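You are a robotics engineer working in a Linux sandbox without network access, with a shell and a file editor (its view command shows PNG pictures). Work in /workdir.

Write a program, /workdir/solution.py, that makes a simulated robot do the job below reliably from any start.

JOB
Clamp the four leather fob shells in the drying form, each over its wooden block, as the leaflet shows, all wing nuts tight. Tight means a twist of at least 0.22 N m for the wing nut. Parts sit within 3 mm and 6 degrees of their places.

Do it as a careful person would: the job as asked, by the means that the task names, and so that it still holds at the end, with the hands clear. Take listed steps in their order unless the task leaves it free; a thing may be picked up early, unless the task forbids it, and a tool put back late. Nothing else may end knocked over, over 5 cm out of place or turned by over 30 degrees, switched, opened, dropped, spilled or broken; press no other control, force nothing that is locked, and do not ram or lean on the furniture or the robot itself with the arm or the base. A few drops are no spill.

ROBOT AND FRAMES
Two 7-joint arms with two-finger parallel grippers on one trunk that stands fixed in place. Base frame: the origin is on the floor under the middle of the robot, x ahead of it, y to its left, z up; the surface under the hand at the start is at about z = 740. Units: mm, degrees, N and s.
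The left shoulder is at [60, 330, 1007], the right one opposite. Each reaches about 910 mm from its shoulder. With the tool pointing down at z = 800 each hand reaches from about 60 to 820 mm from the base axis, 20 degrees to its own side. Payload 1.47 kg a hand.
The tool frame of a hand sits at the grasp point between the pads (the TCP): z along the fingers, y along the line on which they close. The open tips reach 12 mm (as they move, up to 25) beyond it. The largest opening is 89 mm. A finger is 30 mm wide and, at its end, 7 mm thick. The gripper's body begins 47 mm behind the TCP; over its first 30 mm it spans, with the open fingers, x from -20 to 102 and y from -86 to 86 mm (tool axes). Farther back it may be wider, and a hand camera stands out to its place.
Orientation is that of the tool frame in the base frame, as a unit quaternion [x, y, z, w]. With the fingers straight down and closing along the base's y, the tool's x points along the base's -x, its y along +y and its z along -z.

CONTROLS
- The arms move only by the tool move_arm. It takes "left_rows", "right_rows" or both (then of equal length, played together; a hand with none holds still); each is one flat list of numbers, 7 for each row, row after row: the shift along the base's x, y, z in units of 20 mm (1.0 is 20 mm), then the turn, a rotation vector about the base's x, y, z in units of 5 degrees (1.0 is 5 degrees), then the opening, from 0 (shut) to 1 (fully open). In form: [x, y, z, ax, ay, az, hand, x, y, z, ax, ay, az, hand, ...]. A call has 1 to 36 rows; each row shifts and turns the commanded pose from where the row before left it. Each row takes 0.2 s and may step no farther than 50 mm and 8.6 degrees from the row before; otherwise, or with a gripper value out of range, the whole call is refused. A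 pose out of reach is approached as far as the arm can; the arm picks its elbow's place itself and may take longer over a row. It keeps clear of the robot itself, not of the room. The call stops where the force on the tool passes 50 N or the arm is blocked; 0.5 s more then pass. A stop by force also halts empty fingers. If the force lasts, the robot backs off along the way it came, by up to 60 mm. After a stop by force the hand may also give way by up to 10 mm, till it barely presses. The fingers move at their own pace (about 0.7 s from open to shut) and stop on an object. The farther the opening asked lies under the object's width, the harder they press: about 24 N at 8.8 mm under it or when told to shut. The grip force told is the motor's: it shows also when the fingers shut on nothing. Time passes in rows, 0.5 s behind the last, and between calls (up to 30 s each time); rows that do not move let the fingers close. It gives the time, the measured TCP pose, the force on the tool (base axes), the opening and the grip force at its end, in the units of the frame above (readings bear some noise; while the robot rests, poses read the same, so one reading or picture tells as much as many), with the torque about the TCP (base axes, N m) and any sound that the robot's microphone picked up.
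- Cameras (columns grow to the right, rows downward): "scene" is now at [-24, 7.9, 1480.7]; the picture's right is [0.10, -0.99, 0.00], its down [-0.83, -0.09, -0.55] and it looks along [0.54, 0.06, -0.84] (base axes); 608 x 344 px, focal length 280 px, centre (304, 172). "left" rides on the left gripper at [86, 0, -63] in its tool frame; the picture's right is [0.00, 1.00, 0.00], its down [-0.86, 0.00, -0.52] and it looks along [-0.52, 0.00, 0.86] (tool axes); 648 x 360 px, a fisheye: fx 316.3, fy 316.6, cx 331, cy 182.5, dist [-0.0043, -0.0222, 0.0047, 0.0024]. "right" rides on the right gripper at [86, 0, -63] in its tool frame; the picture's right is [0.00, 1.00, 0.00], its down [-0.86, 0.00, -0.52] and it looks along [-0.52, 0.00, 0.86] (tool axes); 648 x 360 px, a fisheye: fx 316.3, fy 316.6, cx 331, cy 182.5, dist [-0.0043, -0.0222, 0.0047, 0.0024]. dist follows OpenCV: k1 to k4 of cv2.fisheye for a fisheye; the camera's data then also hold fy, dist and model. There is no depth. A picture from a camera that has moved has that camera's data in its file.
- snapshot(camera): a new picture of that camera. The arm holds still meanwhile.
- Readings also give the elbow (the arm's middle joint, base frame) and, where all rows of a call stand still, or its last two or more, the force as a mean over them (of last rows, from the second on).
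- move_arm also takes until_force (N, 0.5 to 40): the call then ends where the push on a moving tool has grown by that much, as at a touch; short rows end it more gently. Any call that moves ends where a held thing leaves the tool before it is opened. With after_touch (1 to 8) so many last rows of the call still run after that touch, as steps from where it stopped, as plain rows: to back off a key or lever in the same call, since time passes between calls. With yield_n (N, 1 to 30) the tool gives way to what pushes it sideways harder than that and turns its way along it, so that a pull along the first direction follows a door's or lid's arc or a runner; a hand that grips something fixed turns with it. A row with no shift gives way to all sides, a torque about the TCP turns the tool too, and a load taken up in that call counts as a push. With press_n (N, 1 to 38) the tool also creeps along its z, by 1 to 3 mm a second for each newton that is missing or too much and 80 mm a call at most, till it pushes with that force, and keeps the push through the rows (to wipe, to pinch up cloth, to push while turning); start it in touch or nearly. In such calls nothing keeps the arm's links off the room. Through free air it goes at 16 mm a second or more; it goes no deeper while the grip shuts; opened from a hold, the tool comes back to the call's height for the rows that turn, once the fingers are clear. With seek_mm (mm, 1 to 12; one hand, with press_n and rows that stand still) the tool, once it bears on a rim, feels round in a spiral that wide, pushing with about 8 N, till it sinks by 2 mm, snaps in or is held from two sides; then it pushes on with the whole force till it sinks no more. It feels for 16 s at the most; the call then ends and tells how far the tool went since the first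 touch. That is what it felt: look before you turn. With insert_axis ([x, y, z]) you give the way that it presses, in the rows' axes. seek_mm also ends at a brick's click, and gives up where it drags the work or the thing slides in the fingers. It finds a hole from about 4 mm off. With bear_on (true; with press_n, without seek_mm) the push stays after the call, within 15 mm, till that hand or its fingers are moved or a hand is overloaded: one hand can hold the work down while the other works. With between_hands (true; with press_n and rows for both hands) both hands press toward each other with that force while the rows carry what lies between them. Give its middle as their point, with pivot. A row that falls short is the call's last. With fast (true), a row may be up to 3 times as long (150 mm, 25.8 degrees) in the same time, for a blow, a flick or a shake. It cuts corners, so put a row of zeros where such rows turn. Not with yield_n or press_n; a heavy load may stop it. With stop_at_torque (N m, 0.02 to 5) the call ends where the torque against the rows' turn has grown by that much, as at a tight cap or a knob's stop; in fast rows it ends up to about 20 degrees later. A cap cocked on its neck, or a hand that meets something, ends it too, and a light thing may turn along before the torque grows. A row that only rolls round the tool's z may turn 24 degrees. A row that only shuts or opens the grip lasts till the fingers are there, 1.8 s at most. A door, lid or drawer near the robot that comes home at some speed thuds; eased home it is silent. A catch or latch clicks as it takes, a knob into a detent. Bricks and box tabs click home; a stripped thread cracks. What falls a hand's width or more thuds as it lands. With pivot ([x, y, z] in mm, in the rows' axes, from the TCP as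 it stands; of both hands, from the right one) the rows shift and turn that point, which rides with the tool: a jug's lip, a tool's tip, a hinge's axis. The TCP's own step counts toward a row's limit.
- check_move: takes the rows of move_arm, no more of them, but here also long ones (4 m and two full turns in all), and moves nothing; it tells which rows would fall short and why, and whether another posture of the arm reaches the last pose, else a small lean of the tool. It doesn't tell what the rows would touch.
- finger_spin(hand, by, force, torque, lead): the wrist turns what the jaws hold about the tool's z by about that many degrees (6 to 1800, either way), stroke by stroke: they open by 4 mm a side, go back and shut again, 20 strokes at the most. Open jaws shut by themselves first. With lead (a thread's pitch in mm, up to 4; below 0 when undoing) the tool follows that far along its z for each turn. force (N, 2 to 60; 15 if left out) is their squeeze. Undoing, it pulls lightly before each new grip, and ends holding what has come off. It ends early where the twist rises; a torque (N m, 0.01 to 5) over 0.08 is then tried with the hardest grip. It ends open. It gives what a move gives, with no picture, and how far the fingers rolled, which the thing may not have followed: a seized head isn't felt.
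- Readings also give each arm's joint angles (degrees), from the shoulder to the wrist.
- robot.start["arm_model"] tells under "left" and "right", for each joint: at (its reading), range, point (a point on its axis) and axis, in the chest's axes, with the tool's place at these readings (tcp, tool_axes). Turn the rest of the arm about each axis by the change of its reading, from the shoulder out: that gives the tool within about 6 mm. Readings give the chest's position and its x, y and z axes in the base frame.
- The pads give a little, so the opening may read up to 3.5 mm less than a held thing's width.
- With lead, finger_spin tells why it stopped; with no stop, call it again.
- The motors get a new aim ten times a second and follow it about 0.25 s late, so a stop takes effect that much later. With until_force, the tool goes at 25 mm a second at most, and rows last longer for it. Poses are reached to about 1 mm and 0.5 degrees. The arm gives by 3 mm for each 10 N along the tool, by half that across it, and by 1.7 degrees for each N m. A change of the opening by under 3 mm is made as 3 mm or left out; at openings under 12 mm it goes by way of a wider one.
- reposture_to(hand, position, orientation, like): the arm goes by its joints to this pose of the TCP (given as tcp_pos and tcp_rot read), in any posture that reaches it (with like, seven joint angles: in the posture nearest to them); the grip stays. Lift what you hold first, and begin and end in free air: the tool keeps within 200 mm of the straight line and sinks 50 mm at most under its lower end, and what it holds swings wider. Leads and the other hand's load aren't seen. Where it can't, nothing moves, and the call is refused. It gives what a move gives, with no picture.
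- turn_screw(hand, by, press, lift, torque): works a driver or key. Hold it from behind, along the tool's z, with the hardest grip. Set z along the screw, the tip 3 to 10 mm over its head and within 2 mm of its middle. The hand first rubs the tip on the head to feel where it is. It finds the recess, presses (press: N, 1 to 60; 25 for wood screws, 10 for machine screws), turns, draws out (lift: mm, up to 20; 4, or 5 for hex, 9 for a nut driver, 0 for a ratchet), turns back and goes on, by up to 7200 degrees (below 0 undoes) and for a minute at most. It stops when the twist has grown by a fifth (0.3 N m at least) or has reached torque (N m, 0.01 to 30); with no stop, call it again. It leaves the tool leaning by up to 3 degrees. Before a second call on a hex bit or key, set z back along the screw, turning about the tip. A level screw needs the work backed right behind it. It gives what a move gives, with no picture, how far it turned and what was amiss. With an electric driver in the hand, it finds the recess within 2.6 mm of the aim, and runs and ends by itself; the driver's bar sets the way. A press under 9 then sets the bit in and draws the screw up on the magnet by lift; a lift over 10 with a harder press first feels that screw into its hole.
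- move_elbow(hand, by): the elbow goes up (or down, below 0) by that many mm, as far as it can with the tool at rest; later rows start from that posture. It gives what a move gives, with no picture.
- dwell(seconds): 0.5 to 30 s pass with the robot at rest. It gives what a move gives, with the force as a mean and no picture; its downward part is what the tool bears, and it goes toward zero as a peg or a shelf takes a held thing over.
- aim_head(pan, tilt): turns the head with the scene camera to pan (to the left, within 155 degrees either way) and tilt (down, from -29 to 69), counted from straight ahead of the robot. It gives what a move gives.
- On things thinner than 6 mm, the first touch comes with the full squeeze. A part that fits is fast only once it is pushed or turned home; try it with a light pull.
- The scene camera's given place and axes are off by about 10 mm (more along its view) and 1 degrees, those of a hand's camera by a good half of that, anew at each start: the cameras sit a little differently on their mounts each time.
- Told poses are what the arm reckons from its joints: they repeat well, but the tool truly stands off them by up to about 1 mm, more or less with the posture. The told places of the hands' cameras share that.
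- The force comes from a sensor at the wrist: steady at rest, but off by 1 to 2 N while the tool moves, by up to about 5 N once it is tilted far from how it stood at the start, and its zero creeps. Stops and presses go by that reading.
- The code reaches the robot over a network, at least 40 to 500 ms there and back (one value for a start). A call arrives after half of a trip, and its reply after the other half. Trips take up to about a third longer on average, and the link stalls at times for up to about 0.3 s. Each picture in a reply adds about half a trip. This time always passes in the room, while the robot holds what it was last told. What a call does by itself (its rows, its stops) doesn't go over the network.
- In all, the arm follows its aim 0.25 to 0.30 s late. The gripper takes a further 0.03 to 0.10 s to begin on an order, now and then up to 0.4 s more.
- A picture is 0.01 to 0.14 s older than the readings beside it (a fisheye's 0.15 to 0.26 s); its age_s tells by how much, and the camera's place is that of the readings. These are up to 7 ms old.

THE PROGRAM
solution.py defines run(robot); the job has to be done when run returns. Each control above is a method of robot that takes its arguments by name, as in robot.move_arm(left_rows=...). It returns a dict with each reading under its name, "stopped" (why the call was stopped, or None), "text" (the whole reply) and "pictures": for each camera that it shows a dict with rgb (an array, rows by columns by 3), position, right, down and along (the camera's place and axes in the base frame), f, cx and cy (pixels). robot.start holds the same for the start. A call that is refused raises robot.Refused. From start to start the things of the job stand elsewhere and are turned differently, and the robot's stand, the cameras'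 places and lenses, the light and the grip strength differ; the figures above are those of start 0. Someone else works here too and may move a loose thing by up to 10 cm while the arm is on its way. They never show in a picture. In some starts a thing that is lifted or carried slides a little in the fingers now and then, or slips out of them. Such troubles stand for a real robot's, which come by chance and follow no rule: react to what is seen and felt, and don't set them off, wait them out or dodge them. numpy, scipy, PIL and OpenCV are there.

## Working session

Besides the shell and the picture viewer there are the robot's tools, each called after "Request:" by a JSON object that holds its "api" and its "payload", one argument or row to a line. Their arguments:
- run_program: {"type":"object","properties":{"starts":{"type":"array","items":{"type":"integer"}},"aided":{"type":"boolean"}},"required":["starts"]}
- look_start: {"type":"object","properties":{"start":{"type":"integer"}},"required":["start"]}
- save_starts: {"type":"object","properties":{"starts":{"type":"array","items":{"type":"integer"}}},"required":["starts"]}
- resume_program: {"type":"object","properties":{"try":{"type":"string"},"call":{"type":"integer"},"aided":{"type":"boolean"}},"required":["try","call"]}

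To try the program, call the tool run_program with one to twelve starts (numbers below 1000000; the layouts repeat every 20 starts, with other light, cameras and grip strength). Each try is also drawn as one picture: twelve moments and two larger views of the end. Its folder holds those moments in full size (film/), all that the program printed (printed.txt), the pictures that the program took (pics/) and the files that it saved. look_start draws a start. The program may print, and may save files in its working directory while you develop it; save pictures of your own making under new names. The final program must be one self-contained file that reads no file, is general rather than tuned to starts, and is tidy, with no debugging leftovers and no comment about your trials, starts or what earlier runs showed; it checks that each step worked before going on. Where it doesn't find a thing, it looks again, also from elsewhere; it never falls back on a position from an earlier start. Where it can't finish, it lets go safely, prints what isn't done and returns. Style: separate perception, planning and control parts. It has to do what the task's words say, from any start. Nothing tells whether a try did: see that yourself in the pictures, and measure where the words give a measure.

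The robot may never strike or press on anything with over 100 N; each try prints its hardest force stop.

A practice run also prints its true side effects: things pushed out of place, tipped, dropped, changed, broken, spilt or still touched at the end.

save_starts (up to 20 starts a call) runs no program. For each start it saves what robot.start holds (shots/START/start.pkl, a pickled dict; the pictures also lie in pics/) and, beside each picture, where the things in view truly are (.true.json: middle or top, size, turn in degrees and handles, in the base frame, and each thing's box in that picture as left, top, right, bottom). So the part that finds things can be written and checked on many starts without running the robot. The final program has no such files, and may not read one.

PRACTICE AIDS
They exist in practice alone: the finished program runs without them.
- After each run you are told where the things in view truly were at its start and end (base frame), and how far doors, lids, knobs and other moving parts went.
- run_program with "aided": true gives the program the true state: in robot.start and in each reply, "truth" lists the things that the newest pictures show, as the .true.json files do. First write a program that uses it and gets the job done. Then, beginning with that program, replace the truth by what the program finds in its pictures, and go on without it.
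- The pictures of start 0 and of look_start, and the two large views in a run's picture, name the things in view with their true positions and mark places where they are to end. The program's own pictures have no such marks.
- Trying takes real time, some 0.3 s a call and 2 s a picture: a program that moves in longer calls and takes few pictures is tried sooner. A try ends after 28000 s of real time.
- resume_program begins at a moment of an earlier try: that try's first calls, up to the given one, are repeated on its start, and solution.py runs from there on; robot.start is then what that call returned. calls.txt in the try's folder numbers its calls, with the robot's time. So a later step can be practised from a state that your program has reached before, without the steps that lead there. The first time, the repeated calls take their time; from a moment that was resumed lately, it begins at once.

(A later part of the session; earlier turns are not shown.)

Request:
{"api": "run_program", "payload": {
  "starts": [1001,1008,1011,1014,1023,1036,1047,1002,126,127,128,140]
}}

```text
start 1001: the program ran to its end; ended at 673 s after 355 calls; force stops 0; side effects: none; picture: runs/023_start1001/film.png
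truly, at the start (base frame, mm): drying form base middle [480.0, -104.0, 762.0], turned -86.0 degrees; oval form block middle [343.0, 160.0, 753.0], turned 84.0 degrees; square form block middle [280.0, 101.0, 752.0], turned -82.0 degrees; square form block middle [420.0, 121.0, 753.0], turned 32.0 degrees; oval form block middle [538.0, 115.0, 752.0], turned 178.0 degrees; oval leather shell middle [416.0, 275.0, 755.0], turned 90.0 degrees; square leather shell middle [489.0, 275.0, 755.0], turned -90.0 degrees; square leather shell middle [343.0, 275.0, 755.0], turned -90.0 degrees; oval leather shell middle [269.0, 241.0, 755.0], turned 91.0 degrees; clamp frame middle [285.0, -88.0, 759.0], turned -94.0 degrees; brass washer middle [284.0, -340.0, 756.0], turned 90.0 degrees; brass washer middle [348.0, -340.0, 756.0], turned 90.0 degrees; brass washer middle [412.0, -340.0, 756.0], turned 90.0 degrees; brass washer middle [476.0, -340.0, 756.0], turned 90.0 degrees; wing nut middle [396.0, -518.0, 748.0], turned -151.0 degrees; wing nut middle [348.0, -410.0, 757.0], turned 82.0 degrees
truly, at the end (base frame, mm): drying form base middle [480.0, -104.0, 762.0], turned -86.0 degrees; oval leather shell middle [448.0, -151.0, 765.0], turned -84.0 degrees; square leather shell middle [517.0, -147.0, 765.0], turned 94.0 degrees; square leather shell middle [443.0, -61.0, 765.0], turned 94.0 degrees; oval leather shell middle [511.0, -56.0, 765.0], turned 94.0 degrees; clamp frame middle [285.0, -88.0, 759.0], turned -94.0 degrees; brass washer middle [284.0, -340.0, 756.0], turned 90.0 degrees; brass washer middle [348.0, -340.0, 756.0], turned 90.0 degrees; brass washer middle [412.0, -340.0, 756.0], turned 90.0 degrees; brass washer middle [476.0, -340.0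, 756.0], turned 90.0 degrees; wing nut middle [396.0, -518.0, 748.0], turned -151.0 degrees; wing nut middle [348.0, -410.0, 757.0], turned 82.0 degrees; wing nut middle [412.0, -410.0, 757.0], turned 94.0 degrees; wing nut middle [560.0, -418.0, 748.0], turned -5.0 degrees; wing nut board middle [380.0, -380.0, 748.0], turned -90.0 degrees; fob shell board middle [380.0, 220.0, 743.0], turned -90.0 degrees
[73] Trying again, as there is no room to put the oval block down.
[136] Trying again, as there is no room to put the oval block down.
[171] Trying again, as there is no room to put the square block down.
[208] Trying again, as there is no room to put the oval shell down.
[247] Trying again, as there is no room to put the square shell down.
[283] Trying again, as there is no room to put the oval shell down.
[322] Trying again, as there is no room to put the square shell down.
[353] Stopping, as the test is over.
[355] Not done: 1 of 1 frame not fitted.
[355] Not done: 4 of 4 washers not fitted.
[355] Not done: 4 of 4 wing nuts not fitted.
[355] Not done: 4 of 4 wing nuts not tightened.

start 1008: the program ran to its end; ended at 600 s after 319 calls; force stops 0; side effects: none; picture: runs/023_start1008/film.png
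truly, at the start (base frame, mm): drying form base middle [592.0, 70.0, 762.0], turned -97.0 degrees; oval form block middle [444.0, 299.0, 753.0], turned 83.0 degrees; square form block middle [387.0, 236.0, 751.0], turned -22.0 degrees; square form block middle [530.0, 259.0, 753.0], turned 77.0 degrees; oval form block middle [637.0, 305.0, 752.0], turned 45.0 degrees; oval leather shell middle [518.0, 413.0, 755.0], turned 89.0 degrees; square leather shell middle [591.0, 413.0, 755.0], turned -91.0 degrees; square leather shell middle [445.0, 414.0, 755.0], turned -91.0 degrees; oval leather shell middle [322.0, 435.0, 753.0], turned 79.0 degrees; clamp frame middle [375.0, 68.0, 759.0], turned -94.0 degrees; brass washer middle [379.0, -197.0, 756.0], turned 92.0 degrees; brass washer middle [443.0, -195.0, 756.0], turned 92.0 degrees; brass washer middle [507.0, -193.0, 756.0], turned 92.0 degrees; brass washer middle [571.0, -191.0, 756.0], turned 92.0 degrees; wing nut middle [388.0, -119.0, 748.0], turned -71.0 degrees; wing nut middle [445.0, -265.0, 757.0], turned 84.0 degrees
truly, at the end (base frame, mm): drying form base middle [592.0, 70.0, 762.0], turned -97.0 degrees; oval leather shell middle [632.0, 110.0, 765.0], turned 84.0 degrees; square leather shell middle [621.0, 22.0, 765.0], turned -97.0 degrees; square leather shell middle [564.0, 118.0, 765.0], turned -97.0 degrees; oval leather shell middle [553.0, 30.0, 765.0], turned -97.0 degrees; clamp frame middle [376.0, 67.0, 759.0], turned -94.0 degrees; brass washer middle [379.0, -197.0, 756.0], turned 92.0 degrees; brass washer middle [443.0, -195.0, 756.0], turned 92.0 degrees; brass washer middle [507.0, -193.0, 756.0], turned 92.0 degrees; brass washer middle [571.0, -191.0, 756.0],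 turned 92.0 degrees; wing nut middle [388.0, -119.0, 748.0], turned -71.0 degrees; wing nut middle [445.0, -265.0, 757.0], turned 84.0 degrees; wing nut middle [509.0, -263.0, 757.0], turned 96.0 degrees; wing nut middle [627.0, -98.0, 748.0], turned 8.0 degrees; fob shell board middle [482.0, 359.0, 743.0], turned -91.0 degrees; wing nut board middle [476.0, -234.0, 748.0], turned -88.0 degrees
[65] Trying again, as there is no room to put the oval block down.
[99] Trying again, as there is no room to put the square block down.
[134] Trying again, as there is no room to put the oval block down.
[168] Trying again, as there is no room to put the square block down.
[232] Trying again, as there is no room to put the square shell down.
[289] Trying again, as there is no room to put the square shell down.
[317] Stopping, as the test is over.
[319] Not done: 1 of 1 frame not fitted.
[319] Not done: 4 of 4 washers not fitted.
[319] Not done: 4 of 4 wing nuts not fitted.
[319] Not done: 4 of 4 wing nuts not tightened.

start 1011: the program ran to its end; ended at 1800 s after 875 calls; force stops 0; side effects: none; picture: runs/023_start1011/film.png
truly, at the start (base frame, mm): drying form base middle [471.0, 45.0, 762.0], turned -94.0 degrees; oval form block middle [345.0, 283.0, 753.0], turned 179.0 degrees; square form block middle [259.0, 334.0, 753.0], turned -82.0 degrees; square form block middle [414.0, 296.0, 753.0], turned -91.0 degrees; oval form block middle [674.0, 378.0, 747.0], turned -69.0 degrees; oval leather shell middle [419.0, 411.0, 755.0], turned 87.0 degrees; square leather shell middle [540.0, 319.0, 753.0], turned 175.0 degrees; square leather shell middle [347.0, 414.0, 755.0], turned -93.0 degrees; oval leather shell middle [246.0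, 490.0, 753.0], turned 106.0 degrees; clamp frame middle [298.0, 84.0, 759.0], turned -88.0 degrees; brass washer middle [284.0, -190.0, 756.0], turned 90.0 degrees; brass washer middle [348.0, -190.0, 756.0], turned 90.0 degrees; brass washer middle [412.0, -190.0, 756.0], turned 90.0 degrees; brass washer middle [476.0, -190.0, 756.0], turned 90.0 degrees; wing nut middle [272.0, -92.0, 748.0], turned 0.0 degrees; wing nut middle [348.0, -260.0, 757.0], turned 82.0 degrees
truly, at the end (base frame, mm): drying form base middle [470.0, 45.0, 762.0], turned -94.0 degrees; oval leather shell middle [434.0, 1.0, 765.0], turned -94.0 degrees; square leather shell middle [501.0, -3.0, 765.0], turned 86.0 degrees; square leather shell middle [441.0, 92.0, 765.0], turned -94.0 degrees; oval leather shell middle [508.0, 86.0, 765.0], turned 86.0 degrees; clamp frame middle [471.0, 45.0, 778.0], turned -94.0 degrees; brass washer middle [523.0, 149.0, 771.0], turned 140.0 degrees; brass washer middle [418.0, -59.0, 771.0], turned 87.0 degrees; brass washer middle [433.0, 156.0, 771.0], turned 132.0 degrees; brass washer middle [507.0, -67.0, 771.0], turned 121.0 degrees; wing nut middle [507.0, -66.0, 791.0], turned 116.0 degrees; wing nut middle [418.0, -60.0, 791.0], turned 86.0 degrees; wing nut middle [433.0, 156.0, 791.0], turned 116.0 degrees; wing nut middle [598.0, 218.0, 748.0], turned 3.0 degrees; fob shell board middle [382.0, 357.0, 743.0], turned -92.0 degrees; wing nut board middle [413.0, -211.0, 748.0], turned -92.0 degrees
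[69] Trying again, as the oval block slipped out of the fingers.
[122] Trying again, as the square block slipped out of the fingers.
[186] Trying again, as the oval block slipped out of the fingers.
[247] Trying again, as the oval shell slipped out of the fingers.
[284] Trying again, as the square shell slipped out of the fingers.
[319] Trying again, as the oval shell slipped out of the fingers.
[371] Trying again, as the square shell slipped out of the fingers.
[430] Trying again, as the washer slipped out of the fingers.
[465] Trying again, as the washer slipped out of the fingers.
[475] Trying again, as something is under the fingers.
[485] Trying again, as something is under the fingers.
[503] Trying again, as something is under the fingers.
[513] Trying again, as something is under the fingers.
[584] Trying again, as the washer slipped out of the fingers.
[659] Trying again, as the wing nut slipped out of the fingers.
[727] Trying again, as the wing nut slipped out of the fingers.
[777] Trying again, as the wing nut slipped out of the fingers.
[789] Trying again, as the wing nut is out of reach.
[795] Trying again, as the wing nut is out of reach.
[799] Trying again, as the wing nut is out of reach.
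[858] Trying again, as the wing nut is out of reach.
[873] Stopping, as one wing nut could not be fitted.
[875] Not done: 1 of 4 wing nuts not fitted.
[875] Not done: 4 of 4 wing nuts not tightened.

start 1014: the program ran to its end; ended at 1199 s after 725 calls; force stops 0; side effects: none; picture: runs/023_start1014/film.png
truly, at the start (base frame, mm): drying form base middle [613.0, 92.0, 762.0], turned -91.0 degrees; oval form block middle [481.0, 322.0, 753.0], turned 143.0 degrees; square form block middle [499.0, 589.0, 747.0], turned 133.0 degrees; square form block middle [570.0, 348.0, 753.0], turned -87.0 degrees; oval form block middle [670.0, 312.0, 753.0], turned 142.0 degrees; oval leather shell middle [568.0, 463.0, 755.0], turned 91.0 degrees; square leather shell middle [694.0, 434.0, 753.0], turned -135.0 degrees; square leather shell middle [495.0, 462.0, 755.0], turned -89.0 degrees; oval leather shell middle [407.0, 526.0, 754.0], turned -62.0 degrees; clamp frame middle [421.0, 93.0, 759.0], turned -89.0 degrees; brass washer middle [435.0, -140.0, 756.0], turned 89.0 degrees; brass washer middle [499.0, -141.0, 756.0], turned 89.0 degrees; brass washer middle [563.0, -142.0, 756.0], turned 89.0 degrees; brass washer middle [627.0, -143.0, 756.0], turned 89.0 degrees; wing nut middle [429.0, -313.0, 748.0], turned 138.0 degrees; wing nut middle [497.0, -211.0, 757.0], turned 81.0 degrees
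truly, at the end (base frame, mm): drying form base middle [613.0, 92.0, 762.0], turned -90.0 degrees; oval leather shell middle [579.0, 48.0, 765.0], turned -91.0 degrees; square leather shell middle [647.0, 46.0, 765.0], turned 89.0 degrees; square leather shell middle [581.0, 137.0, 765.0], turned -91.0 degrees; oval leather shell middle [648.0, 136.0, 765.0], turned 90.0 degrees; clamp frame middle [613.0, 93.0, 778.0], turned -90.0 degrees; brass washer middle [659.0, 200.0, 771.0], turned 108.0 degrees; brass washer middle [567.0, -16.0, 771.0], turned -62.0 degrees; brass washer middle [569.0, 200.0, 771.0], turned 133.0 degrees; brass washer middle [657.0, -17.0, 771.0], turned 75.0 degrees; wing nut middle [569.0, 200.0, 791.0], turned 59.0 degrees; wing nut middle [659.0, 199.0, 791.0], turned 148.0 degrees; wing nut middle [568.0, -16.0, 791.0], turned 119.0 degrees; wing nut middle [658.0, -17.0, 791.0], turned 150.0 degrees; fob shell board middle [533.0, 408.0, 743.0], turned -89.0 degrees; wing nut board middle [530.0, -182.0, 748.0], turned -91.0 degrees
[69] Trying again, as the oval block slipped out of the fingers.
[141] Trying again, as the square block slipped out of the fingers.
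[203] Trying again, as the oval shell slipped out of the fingers.
[271] Trying again, as the square shell slipped out of the fingers.
[307] Trying again, as the frame slipped out of the fingers.
[350] Trying again, as the washer slipped out of the fingers.
[406] Trying again, as the washer slipped out of the fingers.
[429] Trying again, as the washer slipped out of the fingers.
[451] Trying again, as the washer slipped out of the fingers.
[500] Trying again, as the wing nut slipped out of the fingers.
[657] Trying again, as the wing nut slipped out of the fingers.
[723] The shells are clamped and all wing nuts are tight.
[725] Not done: 4 of 4 wing nuts not tightened.

start 1023: the program ran to its end; ended at 1004 s after 604 calls; force stops 0; side effects: none; picture: runs/023_start1023/film.png
truly, at the start (base frame, mm): drying form base middle [590.0, 52.0, 762.0], turned -89.0 degrees; oval form block middle [458.0, 236.0, 751.0], turned 171.0 degrees; square form block middle [424.0, 319.0, 753.0], turned -20.0 degrees; square form block middle [525.0, 306.0, 753.0], turned -85.0 degrees; oval form block middle [593.0, 283.0, 753.0], turned 152.0 degrees; oval leather shell middle [519.0, 421.0, 755.0], turned 93.0 degrees; square leather shell middle [715.0, 415.0, 749.0], turned 8.0 degrees; square leather shell middle [446.0, 417.0, 755.0], turned -87.0 degrees; oval leather shell middle [373.0, 413.0, 755.0], turned -87.0 degrees; clamp frame middle [381.0, 60.0, 759.0], turned -84.0 degrees; brass washer middle [384.0, -190.0, 756.0], turned 90.0 degrees; brass washer middle [448.0, -190.0, 756.0], turned 90.0 degrees; brass washer middle [512.0, -190.0, 756.0], turned 90.0 degrees; brass washer middle [576.0, -190.0, 756.0], turned 90.0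 degrees; wing nut middle [439.0, -343.0, 748.0], turned -121.0 degrees; wing nut middle [448.0, -260.0, 757.0], turned 82.0 degrees
truly, at the end (base frame, mm): drying form base middle [589.0, 53.0, 762.0], turned -89.0 degrees; oval leather shell middle [622.0, 98.0, 765.0], turned 90.0 degrees; square leather shell middle [624.0, 8.0, 765.0], turned -89.0 degrees; square leather shell middle [554.0, 97.0, 765.0], turned -89.0 degrees; oval leather shell middle [555.0, 7.0, 765.0], turned -90.0 degrees; clamp frame middle [588.0, 54.0, 778.0], turned -89.0 degrees; brass washer middle [633.0, 161.0, 771.0], turned 156.0 degrees; brass washer middle [546.0, -56.0, 771.0], turned 124.0 degrees; brass washer middle [543.0, 161.0, 771.0], turned -135.0 degrees; brass washer middle [635.0, -54.0, 771.0], turned 105.0 degrees; wing nut middle [632.0, 162.0, 791.0], turned 151.0 degrees; wing nut middle [542.0, 160.0, 791.0], turned 120.0 degrees; wing nut middle [635.0, -54.0, 791.0], turned 120.0 degrees; wing nut middle [545.0, -56.0, 791.0], turned 32.0 degrees; wing nut board middle [480.0, -230.0, 748.0], turned -90.0 degrees; fob shell board middle [485.0, 364.0, 743.0], turned -87.0 degrees
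[97] Trying again, as the fingers closed to 0 mm, not 35 mm.
[159] Trying again, as the oval shell slipped out of the fingers.
[220] Trying again, as the oval shell slipped out of the fingers.
[269] Trying again, as the square shell slipped out of the fingers.
[307] Trying again, as the frame slipped out of the fingers.
[371] Trying again, as the washer slipped out of the fingers.
[412] Trying again, as the washer slipped out of the fingers.
[473] Trying again, as the wing nut slipped out of the fingers.
[542] Trying again, as the wing nut slipped out of the fingers.
[602] The shells are clamped and all wing nuts are tight.
[604] Not done: 4 of 4 wing nuts not tightened.

start 1036: the program ran to its end; ended at 1606 s after 812 calls; force stops 0; side effects: none; picture: runs/023_start1036/film.png
truly, at the start (base frame, mm): drying form base middle [522.0, 77.0, 762.0], turned -92.0 degrees; oval form block middle [412.0, 258.0, 753.0], turned 100.0 degrees; square form block middle [274.0, 268.0, 752.0], turned -75.0 degrees; square form block middle [466.0, 310.0, 753.0], turned -88.0 degrees; oval form block middle [550.0, 258.0, 753.0], turned 45.0 degrees; oval leather shell middle [466.0, 425.0, 755.0], turned 90.0 degrees; square leather shell middle [557.0, 359.0, 755.0], turned 21.0 degrees; square leather shell middle [393.0, 425.0, 755.0], turned -90.0 degrees; oval leather shell middle [272.0, 409.0, 754.0], turned 153.0 degrees; clamp frame middle [327.0, 82.0, 759.0], turned -86.0 degrees; brass washer middle [334.0, -190.0, 756.0], turned 90.0 degrees; brass washer middle [398.0, -190.0, 756.0], turned 90.0 degrees; brass washer middle [462.0, -190.0, 756.0], turned 90.0 degrees; brass washer middle [526.0, -190.0, 756.0], turned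 90.0 degrees; wing nut middle [338.0, -83.0, 748.0], turned 17.0 degrees; wing nut middle [398.0, -260.0, 757.0], turned 82.0 degrees
truly, at the end (base frame, mm): drying form base middle [521.0, 77.0, 762.0], turned -92.0 degrees; oval leather shell middle [485.0, 33.0, 765.0], turned -92.0 degrees; square leather shell middle [554.0, 31.0, 765.0], turned -92.0 degrees; square leather shell middle [489.0, 124.0, 765.0], turned -92.0 degrees; oval leather shell middle [557.0, 121.0, 765.0], turned 87.0 degrees; clamp frame middle [522.0, 78.0, 778.0], turned -92.0 degrees; brass washer middle [473.0, -29.0, 771.0], turned 118.0 degrees; brass washer middle [480.0, 187.0, 771.0], turned 130.0 degrees; brass washer middle [570.0, 184.0, 771.0], turned 57.0 degrees; brass washer middle [563.0, -32.0, 771.0], turned 81.0 degrees; wing nut middle [562.0, -33.0, 791.0], turned 87.0 degrees; wing nut middle [472.0, -29.0, 791.0], turned 118.0 degrees; wing nut middle [480.0, 186.0, 791.0], turned 147.0 degrees; wing nut middle [622.0, 16.0, 748.0], turned -13.0 degrees; fob shell board middle [430.0, 370.0, 743.0], turned -90.0 degrees; wing nut board middle [432.0, -234.0, 748.0], turned -90.0 degrees
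[89] Trying again, as the square block slipped out of the fingers.
[127] Trying again, as the oval block slipped out of the fingers.
[152] Trying again, as the square block slipped out of the fingers.
[256] Trying again, as the square shell slipped out of the fingers.
[331] Trying again, as the frame slipped out of the fingers.
[373] Trying again, as the washer slipped out of the fingers.
[411] Trying again, as the washer slipped out of the fingers.
[454] Trying again, as the washer slipped out of the fingers.
[507] Trying again, as the washer slipped out of the fingers.
[572] Trying again, as the wing nut slipped out of the fingers.
[608] Trying again, as the wing nut slipped out of the fingers.
[674] Trying again, as the wing nut slipped out of the fingers.
[700] Trying again, as something is under the fingers.
[715] Trying again, as something is under the fingers.
[739] Trying again, as something is under the fingers.
[753] Trying again, as something is under the fingers.
[796] Trying again, as something is under the fingers.
[810] Stopping, as one wing nut could not be fitted.
[812] Not done: 1 of 4 wing nuts not fitted.
[812] Not done: 4 of 4 wing nuts not tightened.

start 1047: the program ran to its end; ended at 1298 s after 703 calls; force stops 0; side effects: none; picture: runs/023_start1047/film.png
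truly, at the start (base frame, mm): drying form base middle [591.0, 46.0, 762.0], turned -95.0 degrees; oval form block middle [446.0, 270.0, 753.0], turned -113.0 degrees; square form block middle [332.0, 222.0, 747.0], turned 166.0 degrees; square form block middle [503.0, 260.0, 753.0], turned 92.0 degrees; oval form block middle [762.0, 386.0, 747.0], turned -58.0 degrees; oval leather shell middle [516.0, 425.0, 755.0], turned 90.0 degrees; square leather shell middle [634.0, 299.0, 754.0], turned 110.0 degrees; square leather shell middle [443.0, 425.0, 755.0], turned -90.0 degrees; oval leather shell middle [324.0, 423.0, 754.0], turned 46.0 degrees; clamp frame middle [399.0, 55.0, 759.0], turned -87.0 degrees; brass washer middle [384.0, -190.0, 756.0], turned 90.0 degrees; brass washer middle [448.0, -190.0, 756.0], turned 90.0 degrees; brass washer middle [512.0, -190.0, 756.0], turned 90.0 degrees; brass washer middle [576.0, -190.0, 756.0], turned 90.0 degrees; wing nut middle [330.0, -160.0, 748.0], turned 8.0 degrees; wing nut middle [448.0, -260.0, 757.0], turned 82.0 degrees
truly, at the end (base frame, mm): drying form base middle [591.0, 46.0, 762.0], turned -96.0 degrees; oval leather shell middle [553.0, 4.0, 765.0], turned -96.0 degrees; square leather shell middle [620.0, -2.0, 765.0], turned 84.0 degrees; square leather shell middle [561.0, 94.0, 765.0], turned -96.0 degrees; oval leather shell middle [629.0, 88.0, 765.0], turned 84.0 degrees; clamp frame middle [591.0, 45.0, 778.0], turned -96.0 degrees; brass washer middle [645.0, 149.0, 771.0], turned 164.0 degrees; brass washer middle [536.0, -58.0, 771.0], turned 101.0 degrees; brass washer middle [556.0, 157.0, 771.0], turned 81.0 degrees; brass washer middle [625.0, -66.0, 771.0], turned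 106.0 degrees; wing nut middle [556.0, 158.0, 791.0], turned 114.0 degrees; wing nut middle [535.0, -57.0, 791.0], turned 55.0 degrees; wing nut middle [625.0, -66.0, 791.0], turned 116.0 degrees; wing nut middle [646.0, 149.0, 791.0], turned 115.0 degrees; wing nut board middle [478.0, -232.0, 748.0], turned -91.0 degrees; fob shell board middle [480.0, 370.0, 743.0], turned -90.0 degrees
[68] Trying again, as the oval block slipped out of the fingers.
[106] Trying again, as the square block slipped out of the fingers.
[173] Trying again, as the oval shell slipped out of the fingers.
[274] Trying again, as the frame slipped out of the fingers.
[332] Trying again, as the washer slipped out of the fingers.
[373] Trying again, as the washer slipped out of the fingers.
[388] Trying again, as the washer slipped out of the fingers.
[424] Trying again, as the washer slipped out of the fingers.
[450] Trying again, as the fingers closed to 0 mm, not 24 mm.
[463] Trying again, as the fingers closed to 0 mm, not 24 mm.
[505] Trying again, as the wing nut slipped out of the fingers.
[576] Trying again, as the wing nut slipped out of the fingers.
[589] Trying again, as the wing nut slipped out of the fingers.
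[652] Trying again, as the wing nut slipped out of the fingers.
[666] Trying again, as the wing nut slipped out of the fingers.
[701] The shells are clamped and all wing nuts are tight.
[703] Not done: 4 of 4 wing nuts not tightened.

start 1002: the program ran to its end; ended at 1471 s after 744 calls; force stops 0; side effects: none; picture: runs/023_start1002/film.png
truly, at the start (base frame, mm): drying form base middle [476.0, 31.0, 762.0], turned -84.0 degrees; oval form block middle [398.0, 295.0, 753.0], turned 99.0 degrees; square form block middle [233.0, 320.0, 753.0], turned -124.0 degrees; square form block middle [332.0, 242.0, 751.0], turned 169.0 degrees; oval form block middle [488.0, 246.0, 752.0], turned 114.0 degrees; oval leather shell middle [416.0, 425.0, 755.0], turned 90.0 degrees; square leather shell middle [514.0, 446.0, 755.0], turned 95.0 degrees; square leather shell middle [343.0, 425.0, 755.0], turned -90.0 degrees; oval leather shell middle [270.0, 425.0, 755.0], turned -90.0 degrees; clamp frame middle [288.0, 44.0, 759.0], turned -83.0 degrees; brass washer middle [284.0, -190.0, 756.0], turned 90.0 degrees; brass washer middle [348.0, -190.0, 756.0], turned 90.0 degrees; brass washer middle [412.0, -190.0, 756.0], turned 90.0 degrees; brass washer middle [476.0, -190.0, 756.0], turned 90.0 degrees; wing nut middle [488.0, -271.0, 754.0], turned 75.0 degrees; wing nut middle [348.0, -260.0, 757.0], turned 82.0 degrees
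truly, at the end (base frame, mm): drying form base middle [476.0, 31.0, 762.0], turned -84.0 degrees; oval leather shell middle [506.0, 79.0, 765.0], turned 95.0 degrees; square leather shell middle [439.0, 72.0, 765.0], turned -84.0 degrees; square leather shell middle [515.0, -12.0, 765.0], turned -84.0 degrees; oval leather shell middle [448.0, -17.0, 765.0], turned -84.0 degrees; clamp frame middle [477.0, 30.0, 778.0], turned -84.0 degrees; brass washer middle [510.0, 143.0, 771.0], turned 109.0 degrees; brass washer middle [442.0, -82.0, 771.0], turned 106.0 degrees; brass washer middle [421.0, 134.0, 771.0], turned 109.0 degrees; brass washer middle [531.0, -73.0, 771.0], turned 109.0 degrees; wing nut middle [510.0, 143.0, 791.0], turned -114.0 degrees; wing nut middle [420.0, 134.0, 791.0], turned -143.0 degrees; wing nut middle [532.0, -72.0, 791.0], turned 126.0 degrees; wing nut middle [442.0, -81.0, 791.0], turned 36.0 degrees; fob shell board middle [380.0, 370.0, 743.0], turned -90.0 degrees; wing nut board middle [381.0, -231.0, 748.0], turned -90.0 degrees
[67] Trying again, as the oval block slipped out of the fingers.
[128] Trying again, as the oval block slipped out of the fingers.
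[152] Trying again, as the square block slipped out of the fingers.
[195] Trying again, as the oval shell slipped out of the fingers.
[237] Trying again, as the oval shell slipped out of the fingers.
[274] Trying again, as the square shell slipped out of the fingers.
[312] Trying again, as the frame slipped out of the fingers.
[329] Trying again, as the frame slipped out of the fingers.
[369] Trying again, as the washer slipped out of the fingers.
[424] Trying again, as the washer slipped out of the fingers.
[466] Trying again, as the washer slipped out of the fingers.
[538] Trying again, as the wing nut slipped out of the fingers.
[607] Trying again, as the wing nut slipped out of the fingers.
[642] Trying again, as the wing nut slipped out of the fingers.
[660] Trying again, as the fingers closed to 20 mm, not 38 mm.
[710] Trying again, as the fingers closed to 16 mm, not 33 mm.
[742] The shells are clamped and all wing nuts are tight.
[744] Not done: 4 of 4 wing nuts not tightened.

start 126: the program ran to its end; ended at 1595 s after 909 calls; force stops 0; side effects: none; picture: runs/023_start126/film.png
truly, at the start (base frame, mm): drying form base middle [513.0, 63.0, 762.0], turned -87.0 degrees; oval form block middle [387.0, 285.0, 753.0], turned -167.0 degrees; square form block middle [586.0, 325.0, 752.0], turned -78.0 degrees; square form block middle [466.0, 310.0, 753.0], turned -88.0 degrees; oval form block middle [618.0, 250.0, 747.0], turned 95.0 degrees; oval leather shell middle [466.0, 425.0, 755.0], turned 90.0 degrees; square leather shell middle [595.0, 416.0, 753.0], turned 93.0 degrees; square leather shell middle [393.0, 425.0, 755.0], turned -90.0 degrees; oval leather shell middle [266.0, 459.0, 753.0], turned -136.0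 degrees; clamp frame middle [324.0, 70.0, 759.0], turned -94.0 degrees; brass washer middle [334.0, -190.0, 756.0], turned 90.0 degrees; brass washer middle [398.0, -190.0, 756.0], turned 90.0 degrees; brass washer middle [462.0, -190.0, 756.0], turned 90.0 degrees; brass washer middle [526.0, -190.0, 756.0], turned 90.0 degrees; wing nut middle [513.0, -292.0, 754.0], turned 30.0 degrees; wing nut middle [398.0, -260.0, 757.0], turned 82.0 degrees
truly, at the end (base frame, mm): drying form base middle [511.0, 63.0, 762.0], turned -87.0 degrees; oval leather shell middle [480.0, 17.0, 764.0], turned -88.0 degrees; square leather shell middle [547.0, 20.0, 764.0], turned 91.0 degrees; square leather shell middle [475.0, 107.0, 764.0], turned -88.0 degrees; oval leather shell middle [542.0, 110.0, 764.0], turned 92.0 degrees; clamp frame middle [511.0, 64.0, 778.0], turned -87.0 degrees; brass washer middle [550.0, 173.0, 771.0], turned -116.0 degrees; brass washer middle [472.0, -47.0, 770.0], turned 99.0 degrees; brass washer middle [461.0, 169.0, 771.0], turned 127.0 degrees; brass washer middle [562.0, -42.0, 770.0], turned 104.0 degrees; wing nut middle [472.0, -47.0, 783.0], turned -48.0 degrees; wing nut middle [460.0, 168.0, 784.0], turned 78.0 degrees; wing nut middle [561.0, -42.0, 783.0], turned 26.0 degrees; wing nut middle [550.0, 173.0, 784.0], turned 20.0 degrees; fob shell board middle [430.0, 370.0, 743.0], turned -90.0 degrees; wing nut board middle [435.0, -227.0, 748.0], turned -90.0 degrees
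[158] Trying again, as the square shell slipped out of the fingers.
[907] The shells are clamped and all wing nuts are tight.

start 127: the program ran to its end; ended at 1594 s after 1027 calls; force stops 0; side effects: none; picture: runs/023_start127/film.png
truly, at the start (base frame, mm): drying form base middle [591.0, 46.0, 762.0], turned -95.0 degrees; oval form block middle [446.0, 270.0, 753.0], turned -113.0 degrees; square form block middle [332.0, 222.0, 747.0], turned 166.0 degrees; square form block middle [503.0, 260.0, 753.0], turned 92.0 degrees; oval form block middle [762.0, 386.0, 747.0], turned -58.0 degrees; oval leather shell middle [516.0, 425.0, 755.0], turned 90.0 degrees; square leather shell middle [634.0, 299.0, 754.0], turned 110.0 degrees; square leather shell middle [443.0, 425.0, 755.0], turned -90.0 degrees; oval leather shell middle [324.0, 423.0, 754.0], turned 46.0 degrees; clamp frame middle [399.0, 55.0, 759.0], turned -87.0 degrees; brass washer middle [384.0, -190.0, 756.0], turned 90.0 degrees; brass washer middle [448.0, -190.0, 756.0], turned 90.0 degrees; brass washer middle [512.0, -190.0, 756.0], turned 90.0 degrees; brass washer middle [576.0, -190.0, 756.0], turned 90.0 degrees; wing nut middle [330.0, -160.0, 748.0], turned 8.0 degrees; wing nut middle [448.0, -260.0, 757.0], turned 82.0 degrees
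truly, at the end (base frame, mm): drying form base middle [589.0, 46.0, 762.0], turned -96.0 degrees; oval leather shell middle [628.0, 87.0, 764.0], turned 84.0 degrees; square leather shell middle [620.0, -2.0, 764.0], turned 84.0 degrees; square leather shell middle [561.0, 94.0, 764.0], turned -96.0 degrees; oval leather shell middle [552.0, 4.0, 764.0], turned -96.0 degrees; clamp frame middle [590.0, 45.0, 778.0], turned -96.0 degrees; brass washer middle [645.0, 149.0, 771.0], turned -86.0 degrees; brass washer middle [534.0, -57.0, 770.0], turned 93.0 degrees; brass washer middle [556.0, 158.0, 771.0], turned 125.0 degrees; brass washer middle [624.0, -66.0, 770.0], turned 92.0 degrees; wing nut middle [555.0, 158.0, 784.0], turned 4.0 degrees; wing nut middle [534.0, -57.0, 783.0], turned 1.0 degrees; wing nut middle [623.0, -66.0, 783.0], turned 12.0 degrees; wing nut middle [645.0, 149.0, 784.0], turned 33.0 degrees; wing nut board middle [480.0, -230.0, 748.0], turned -90.0 degrees; fob shell board middle [480.0, 370.0, 743.0], turned -90.0 degrees
[339] Trying again, as the washer does not go into its place.
[1025] The shells are clamped and all wing nuts are tight.

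start 128: the program ran to its end; ended at 1592 s after 997 calls; force stops 0; side effects: none; picture: runs/023_start128/film.png
truly, at the start (base frame, mm): drying form base middle [592.0, 71.0, 762.0], turned -97.0 degrees; oval form block middle [444.0, 299.0, 753.0], turned 83.0 degrees; square form block middle [387.0, 237.0, 751.0], turned -22.0 degrees; square form block middle [530.0, 259.0, 753.0], turned 77.0 degrees; oval form block middle [637.0, 305.0, 752.0], turned 45.0 degrees; oval leather shell middle [518.0, 414.0, 755.0], turned 89.0 degrees; square leather shell middle [591.0, 413.0, 755.0], turned -91.0 degrees; square leather shell middle [445.0, 414.0, 755.0], turned -91.0 degrees; oval leather shell middle [322.0, 435.0, 753.0], turned 79.0 degrees; clamp frame middle [375.0, 68.0, 759.0], turned -94.0 degrees; brass washer middle [379.0, -197.0, 756.0], turned 92.0 degrees; brass washer middle [443.0, -195.0, 756.0], turned 92.0 degrees; brass washer middle [507.0, -193.0, 756.0], turned 92.0 degrees; brass washer middle [571.0, -191.0, 756.0], turned 92.0 degrees; wing nut middle [388.0, -119.0, 748.0], turned -71.0 degrees; wing nut middle [445.0, -265.0, 757.0], turned 84.0 degrees
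truly, at the end (base frame, mm): drying form base middle [589.0, 71.0, 762.0], turned -97.0 degrees; oval leather shell middle [551.0, 31.0, 764.0], turned -95.0 degrees; square leather shell middle [618.0, 23.0, 764.0], turned -96.0 degrees; square leather shell middle [561.0, 119.0, 764.0], turned -97.0 degrees; oval leather shell middle [628.0, 111.0, 764.0], turned 84.0 degrees; clamp frame middle [589.0, 71.0, 778.0], turned -97.0 degrees; brass washer middle [647.0, 173.0, 771.0], turned -176.0 degrees; brass washer middle [532.0, -31.0, 770.0], turned 98.0 degrees; brass washer middle [557.0, 184.0, 771.0], turned 119.0 degrees; brass washer middle [622.0, -41.0, 770.0], turned 115.0 degrees; wing nut middle [621.0, -41.0, 783.0], turned 15.0 degrees; wing nut middle [646.0, 173.0, 784.0], turned -84.0 degrees; wing nut middle [557.0, 184.0, 784.0], turned -60.0 degrees; wing nut middle [532.0, -31.0, 783.0], turned -55.0 degrees; fob shell board middle [481.0, 359.0, 743.0], turned -91.0 degrees; wing nut board middle [477.0, -234.0, 748.0], turned -88.0 degrees
[62] Trying again, as the fingers closed to 0 mm, not 35 mm.
[995] The shells are clamped and all wing nuts are tight.

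start 140: the program ran to its end; ended at 1712 s after 1032 calls; force stops 0; side effects: none; picture: runs/023_start140/film.png
truly, at the start (base frame, mm): drying form base middle [544.0, -43.0, 762.0], turned -95.0 degrees; oval form block middle [400.0, 147.0, 751.0], turned 6.0 degrees; square form block middle [275.0, 201.0, 752.0], turned 122.0 degrees; square form block middle [466.0, 210.0, 753.0], turned -88.0 degrees; oval form block middle [531.0, 177.0, 753.0], turned -36.0 degrees; oval leather shell middle [466.0, 325.0, 755.0], turned 90.0 degrees; square leather shell middle [722.0, 248.0, 749.0], turned 117.0 degrees; square leather shell middle [393.0, 325.0, 755.0], turned -90.0 degrees; oval leather shell middle [325.0, 430.0, 749.0], turned -92.0 degrees; clamp frame middle [330.0, -26.0, 759.0], turned -97.0 degrees; brass washer middle [334.0, -290.0, 756.0], turned 90.0 degrees; brass washer middle [398.0, -290.0, 756.0], turned 90.0 degrees; brass washer middle [462.0, -290.0, 756.0], turned 90.0 degrees; brass washer middle [526.0, -290.0, 756.0], turned 90.0 degrees; wing nut middle [415.0, -462.0, 748.0], turned 164.0 degrees; wing nut middle [398.0, -360.0, 757.0], turned 82.0 degrees
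truly, at the end (base frame, mm): drying form base middle [541.0, -45.0, 762.0], turned -95.0 degrees; oval leather shell middle [504.0, -88.0, 764.0], turned -95.0 degrees; square leather shell middle [572.0, -93.0, 764.0], turned 86.0 degrees; square leather shell middle [511.0, 2.0, 764.0], turned -95.0 degrees; oval leather shell middle [578.0, -2.0, 764.0], turned 86.0 degrees; clamp frame middle [542.0, -45.0, 778.0], turned -94.0 degrees; brass washer middle [595.0, 59.0, 771.0], turned 116.0 degrees; brass washer middle [488.0, -149.0, 770.0], turned 128.0 degrees; brass washer middle [505.0, 66.0, 771.0], turned 121.0 degrees; brass washer middle [578.0, -156.0, 770.0], turned 97.0 degrees; wing nut middle [487.0, -149.0, 783.0], turned -24.0 degrees; wing nut middle [504.0, 66.0, 784.0], turned 70.0 degrees; wing nut middle [577.0, -156.0, 783.0], turned 16.0 degrees; wing nut middle [594.0, 59.0, 784.0], turned 45.0 degrees; fob shell board middle [431.0, 271.0, 743.0], turned -90.0 degrees; wing nut board middle [436.0, -331.0, 748.0], turned -91.0 degrees
[64] Trying again, as the fingers closed to 0 mm, not 35 mm.
[96] Trying again, as the square block slipped out of the fingers.
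[129] Trying again, as the fingers closed to 0 mm, not 35 mm.
[147] Trying again, as the oval block slipped out of the fingers.
[264] Trying again, as the square shell slipped out of the fingers.
[396] Trying again, as the fingers closed to 26 mm, not 38 mm.
[1030] The shells are clamped and all wing nuts are tight.
```

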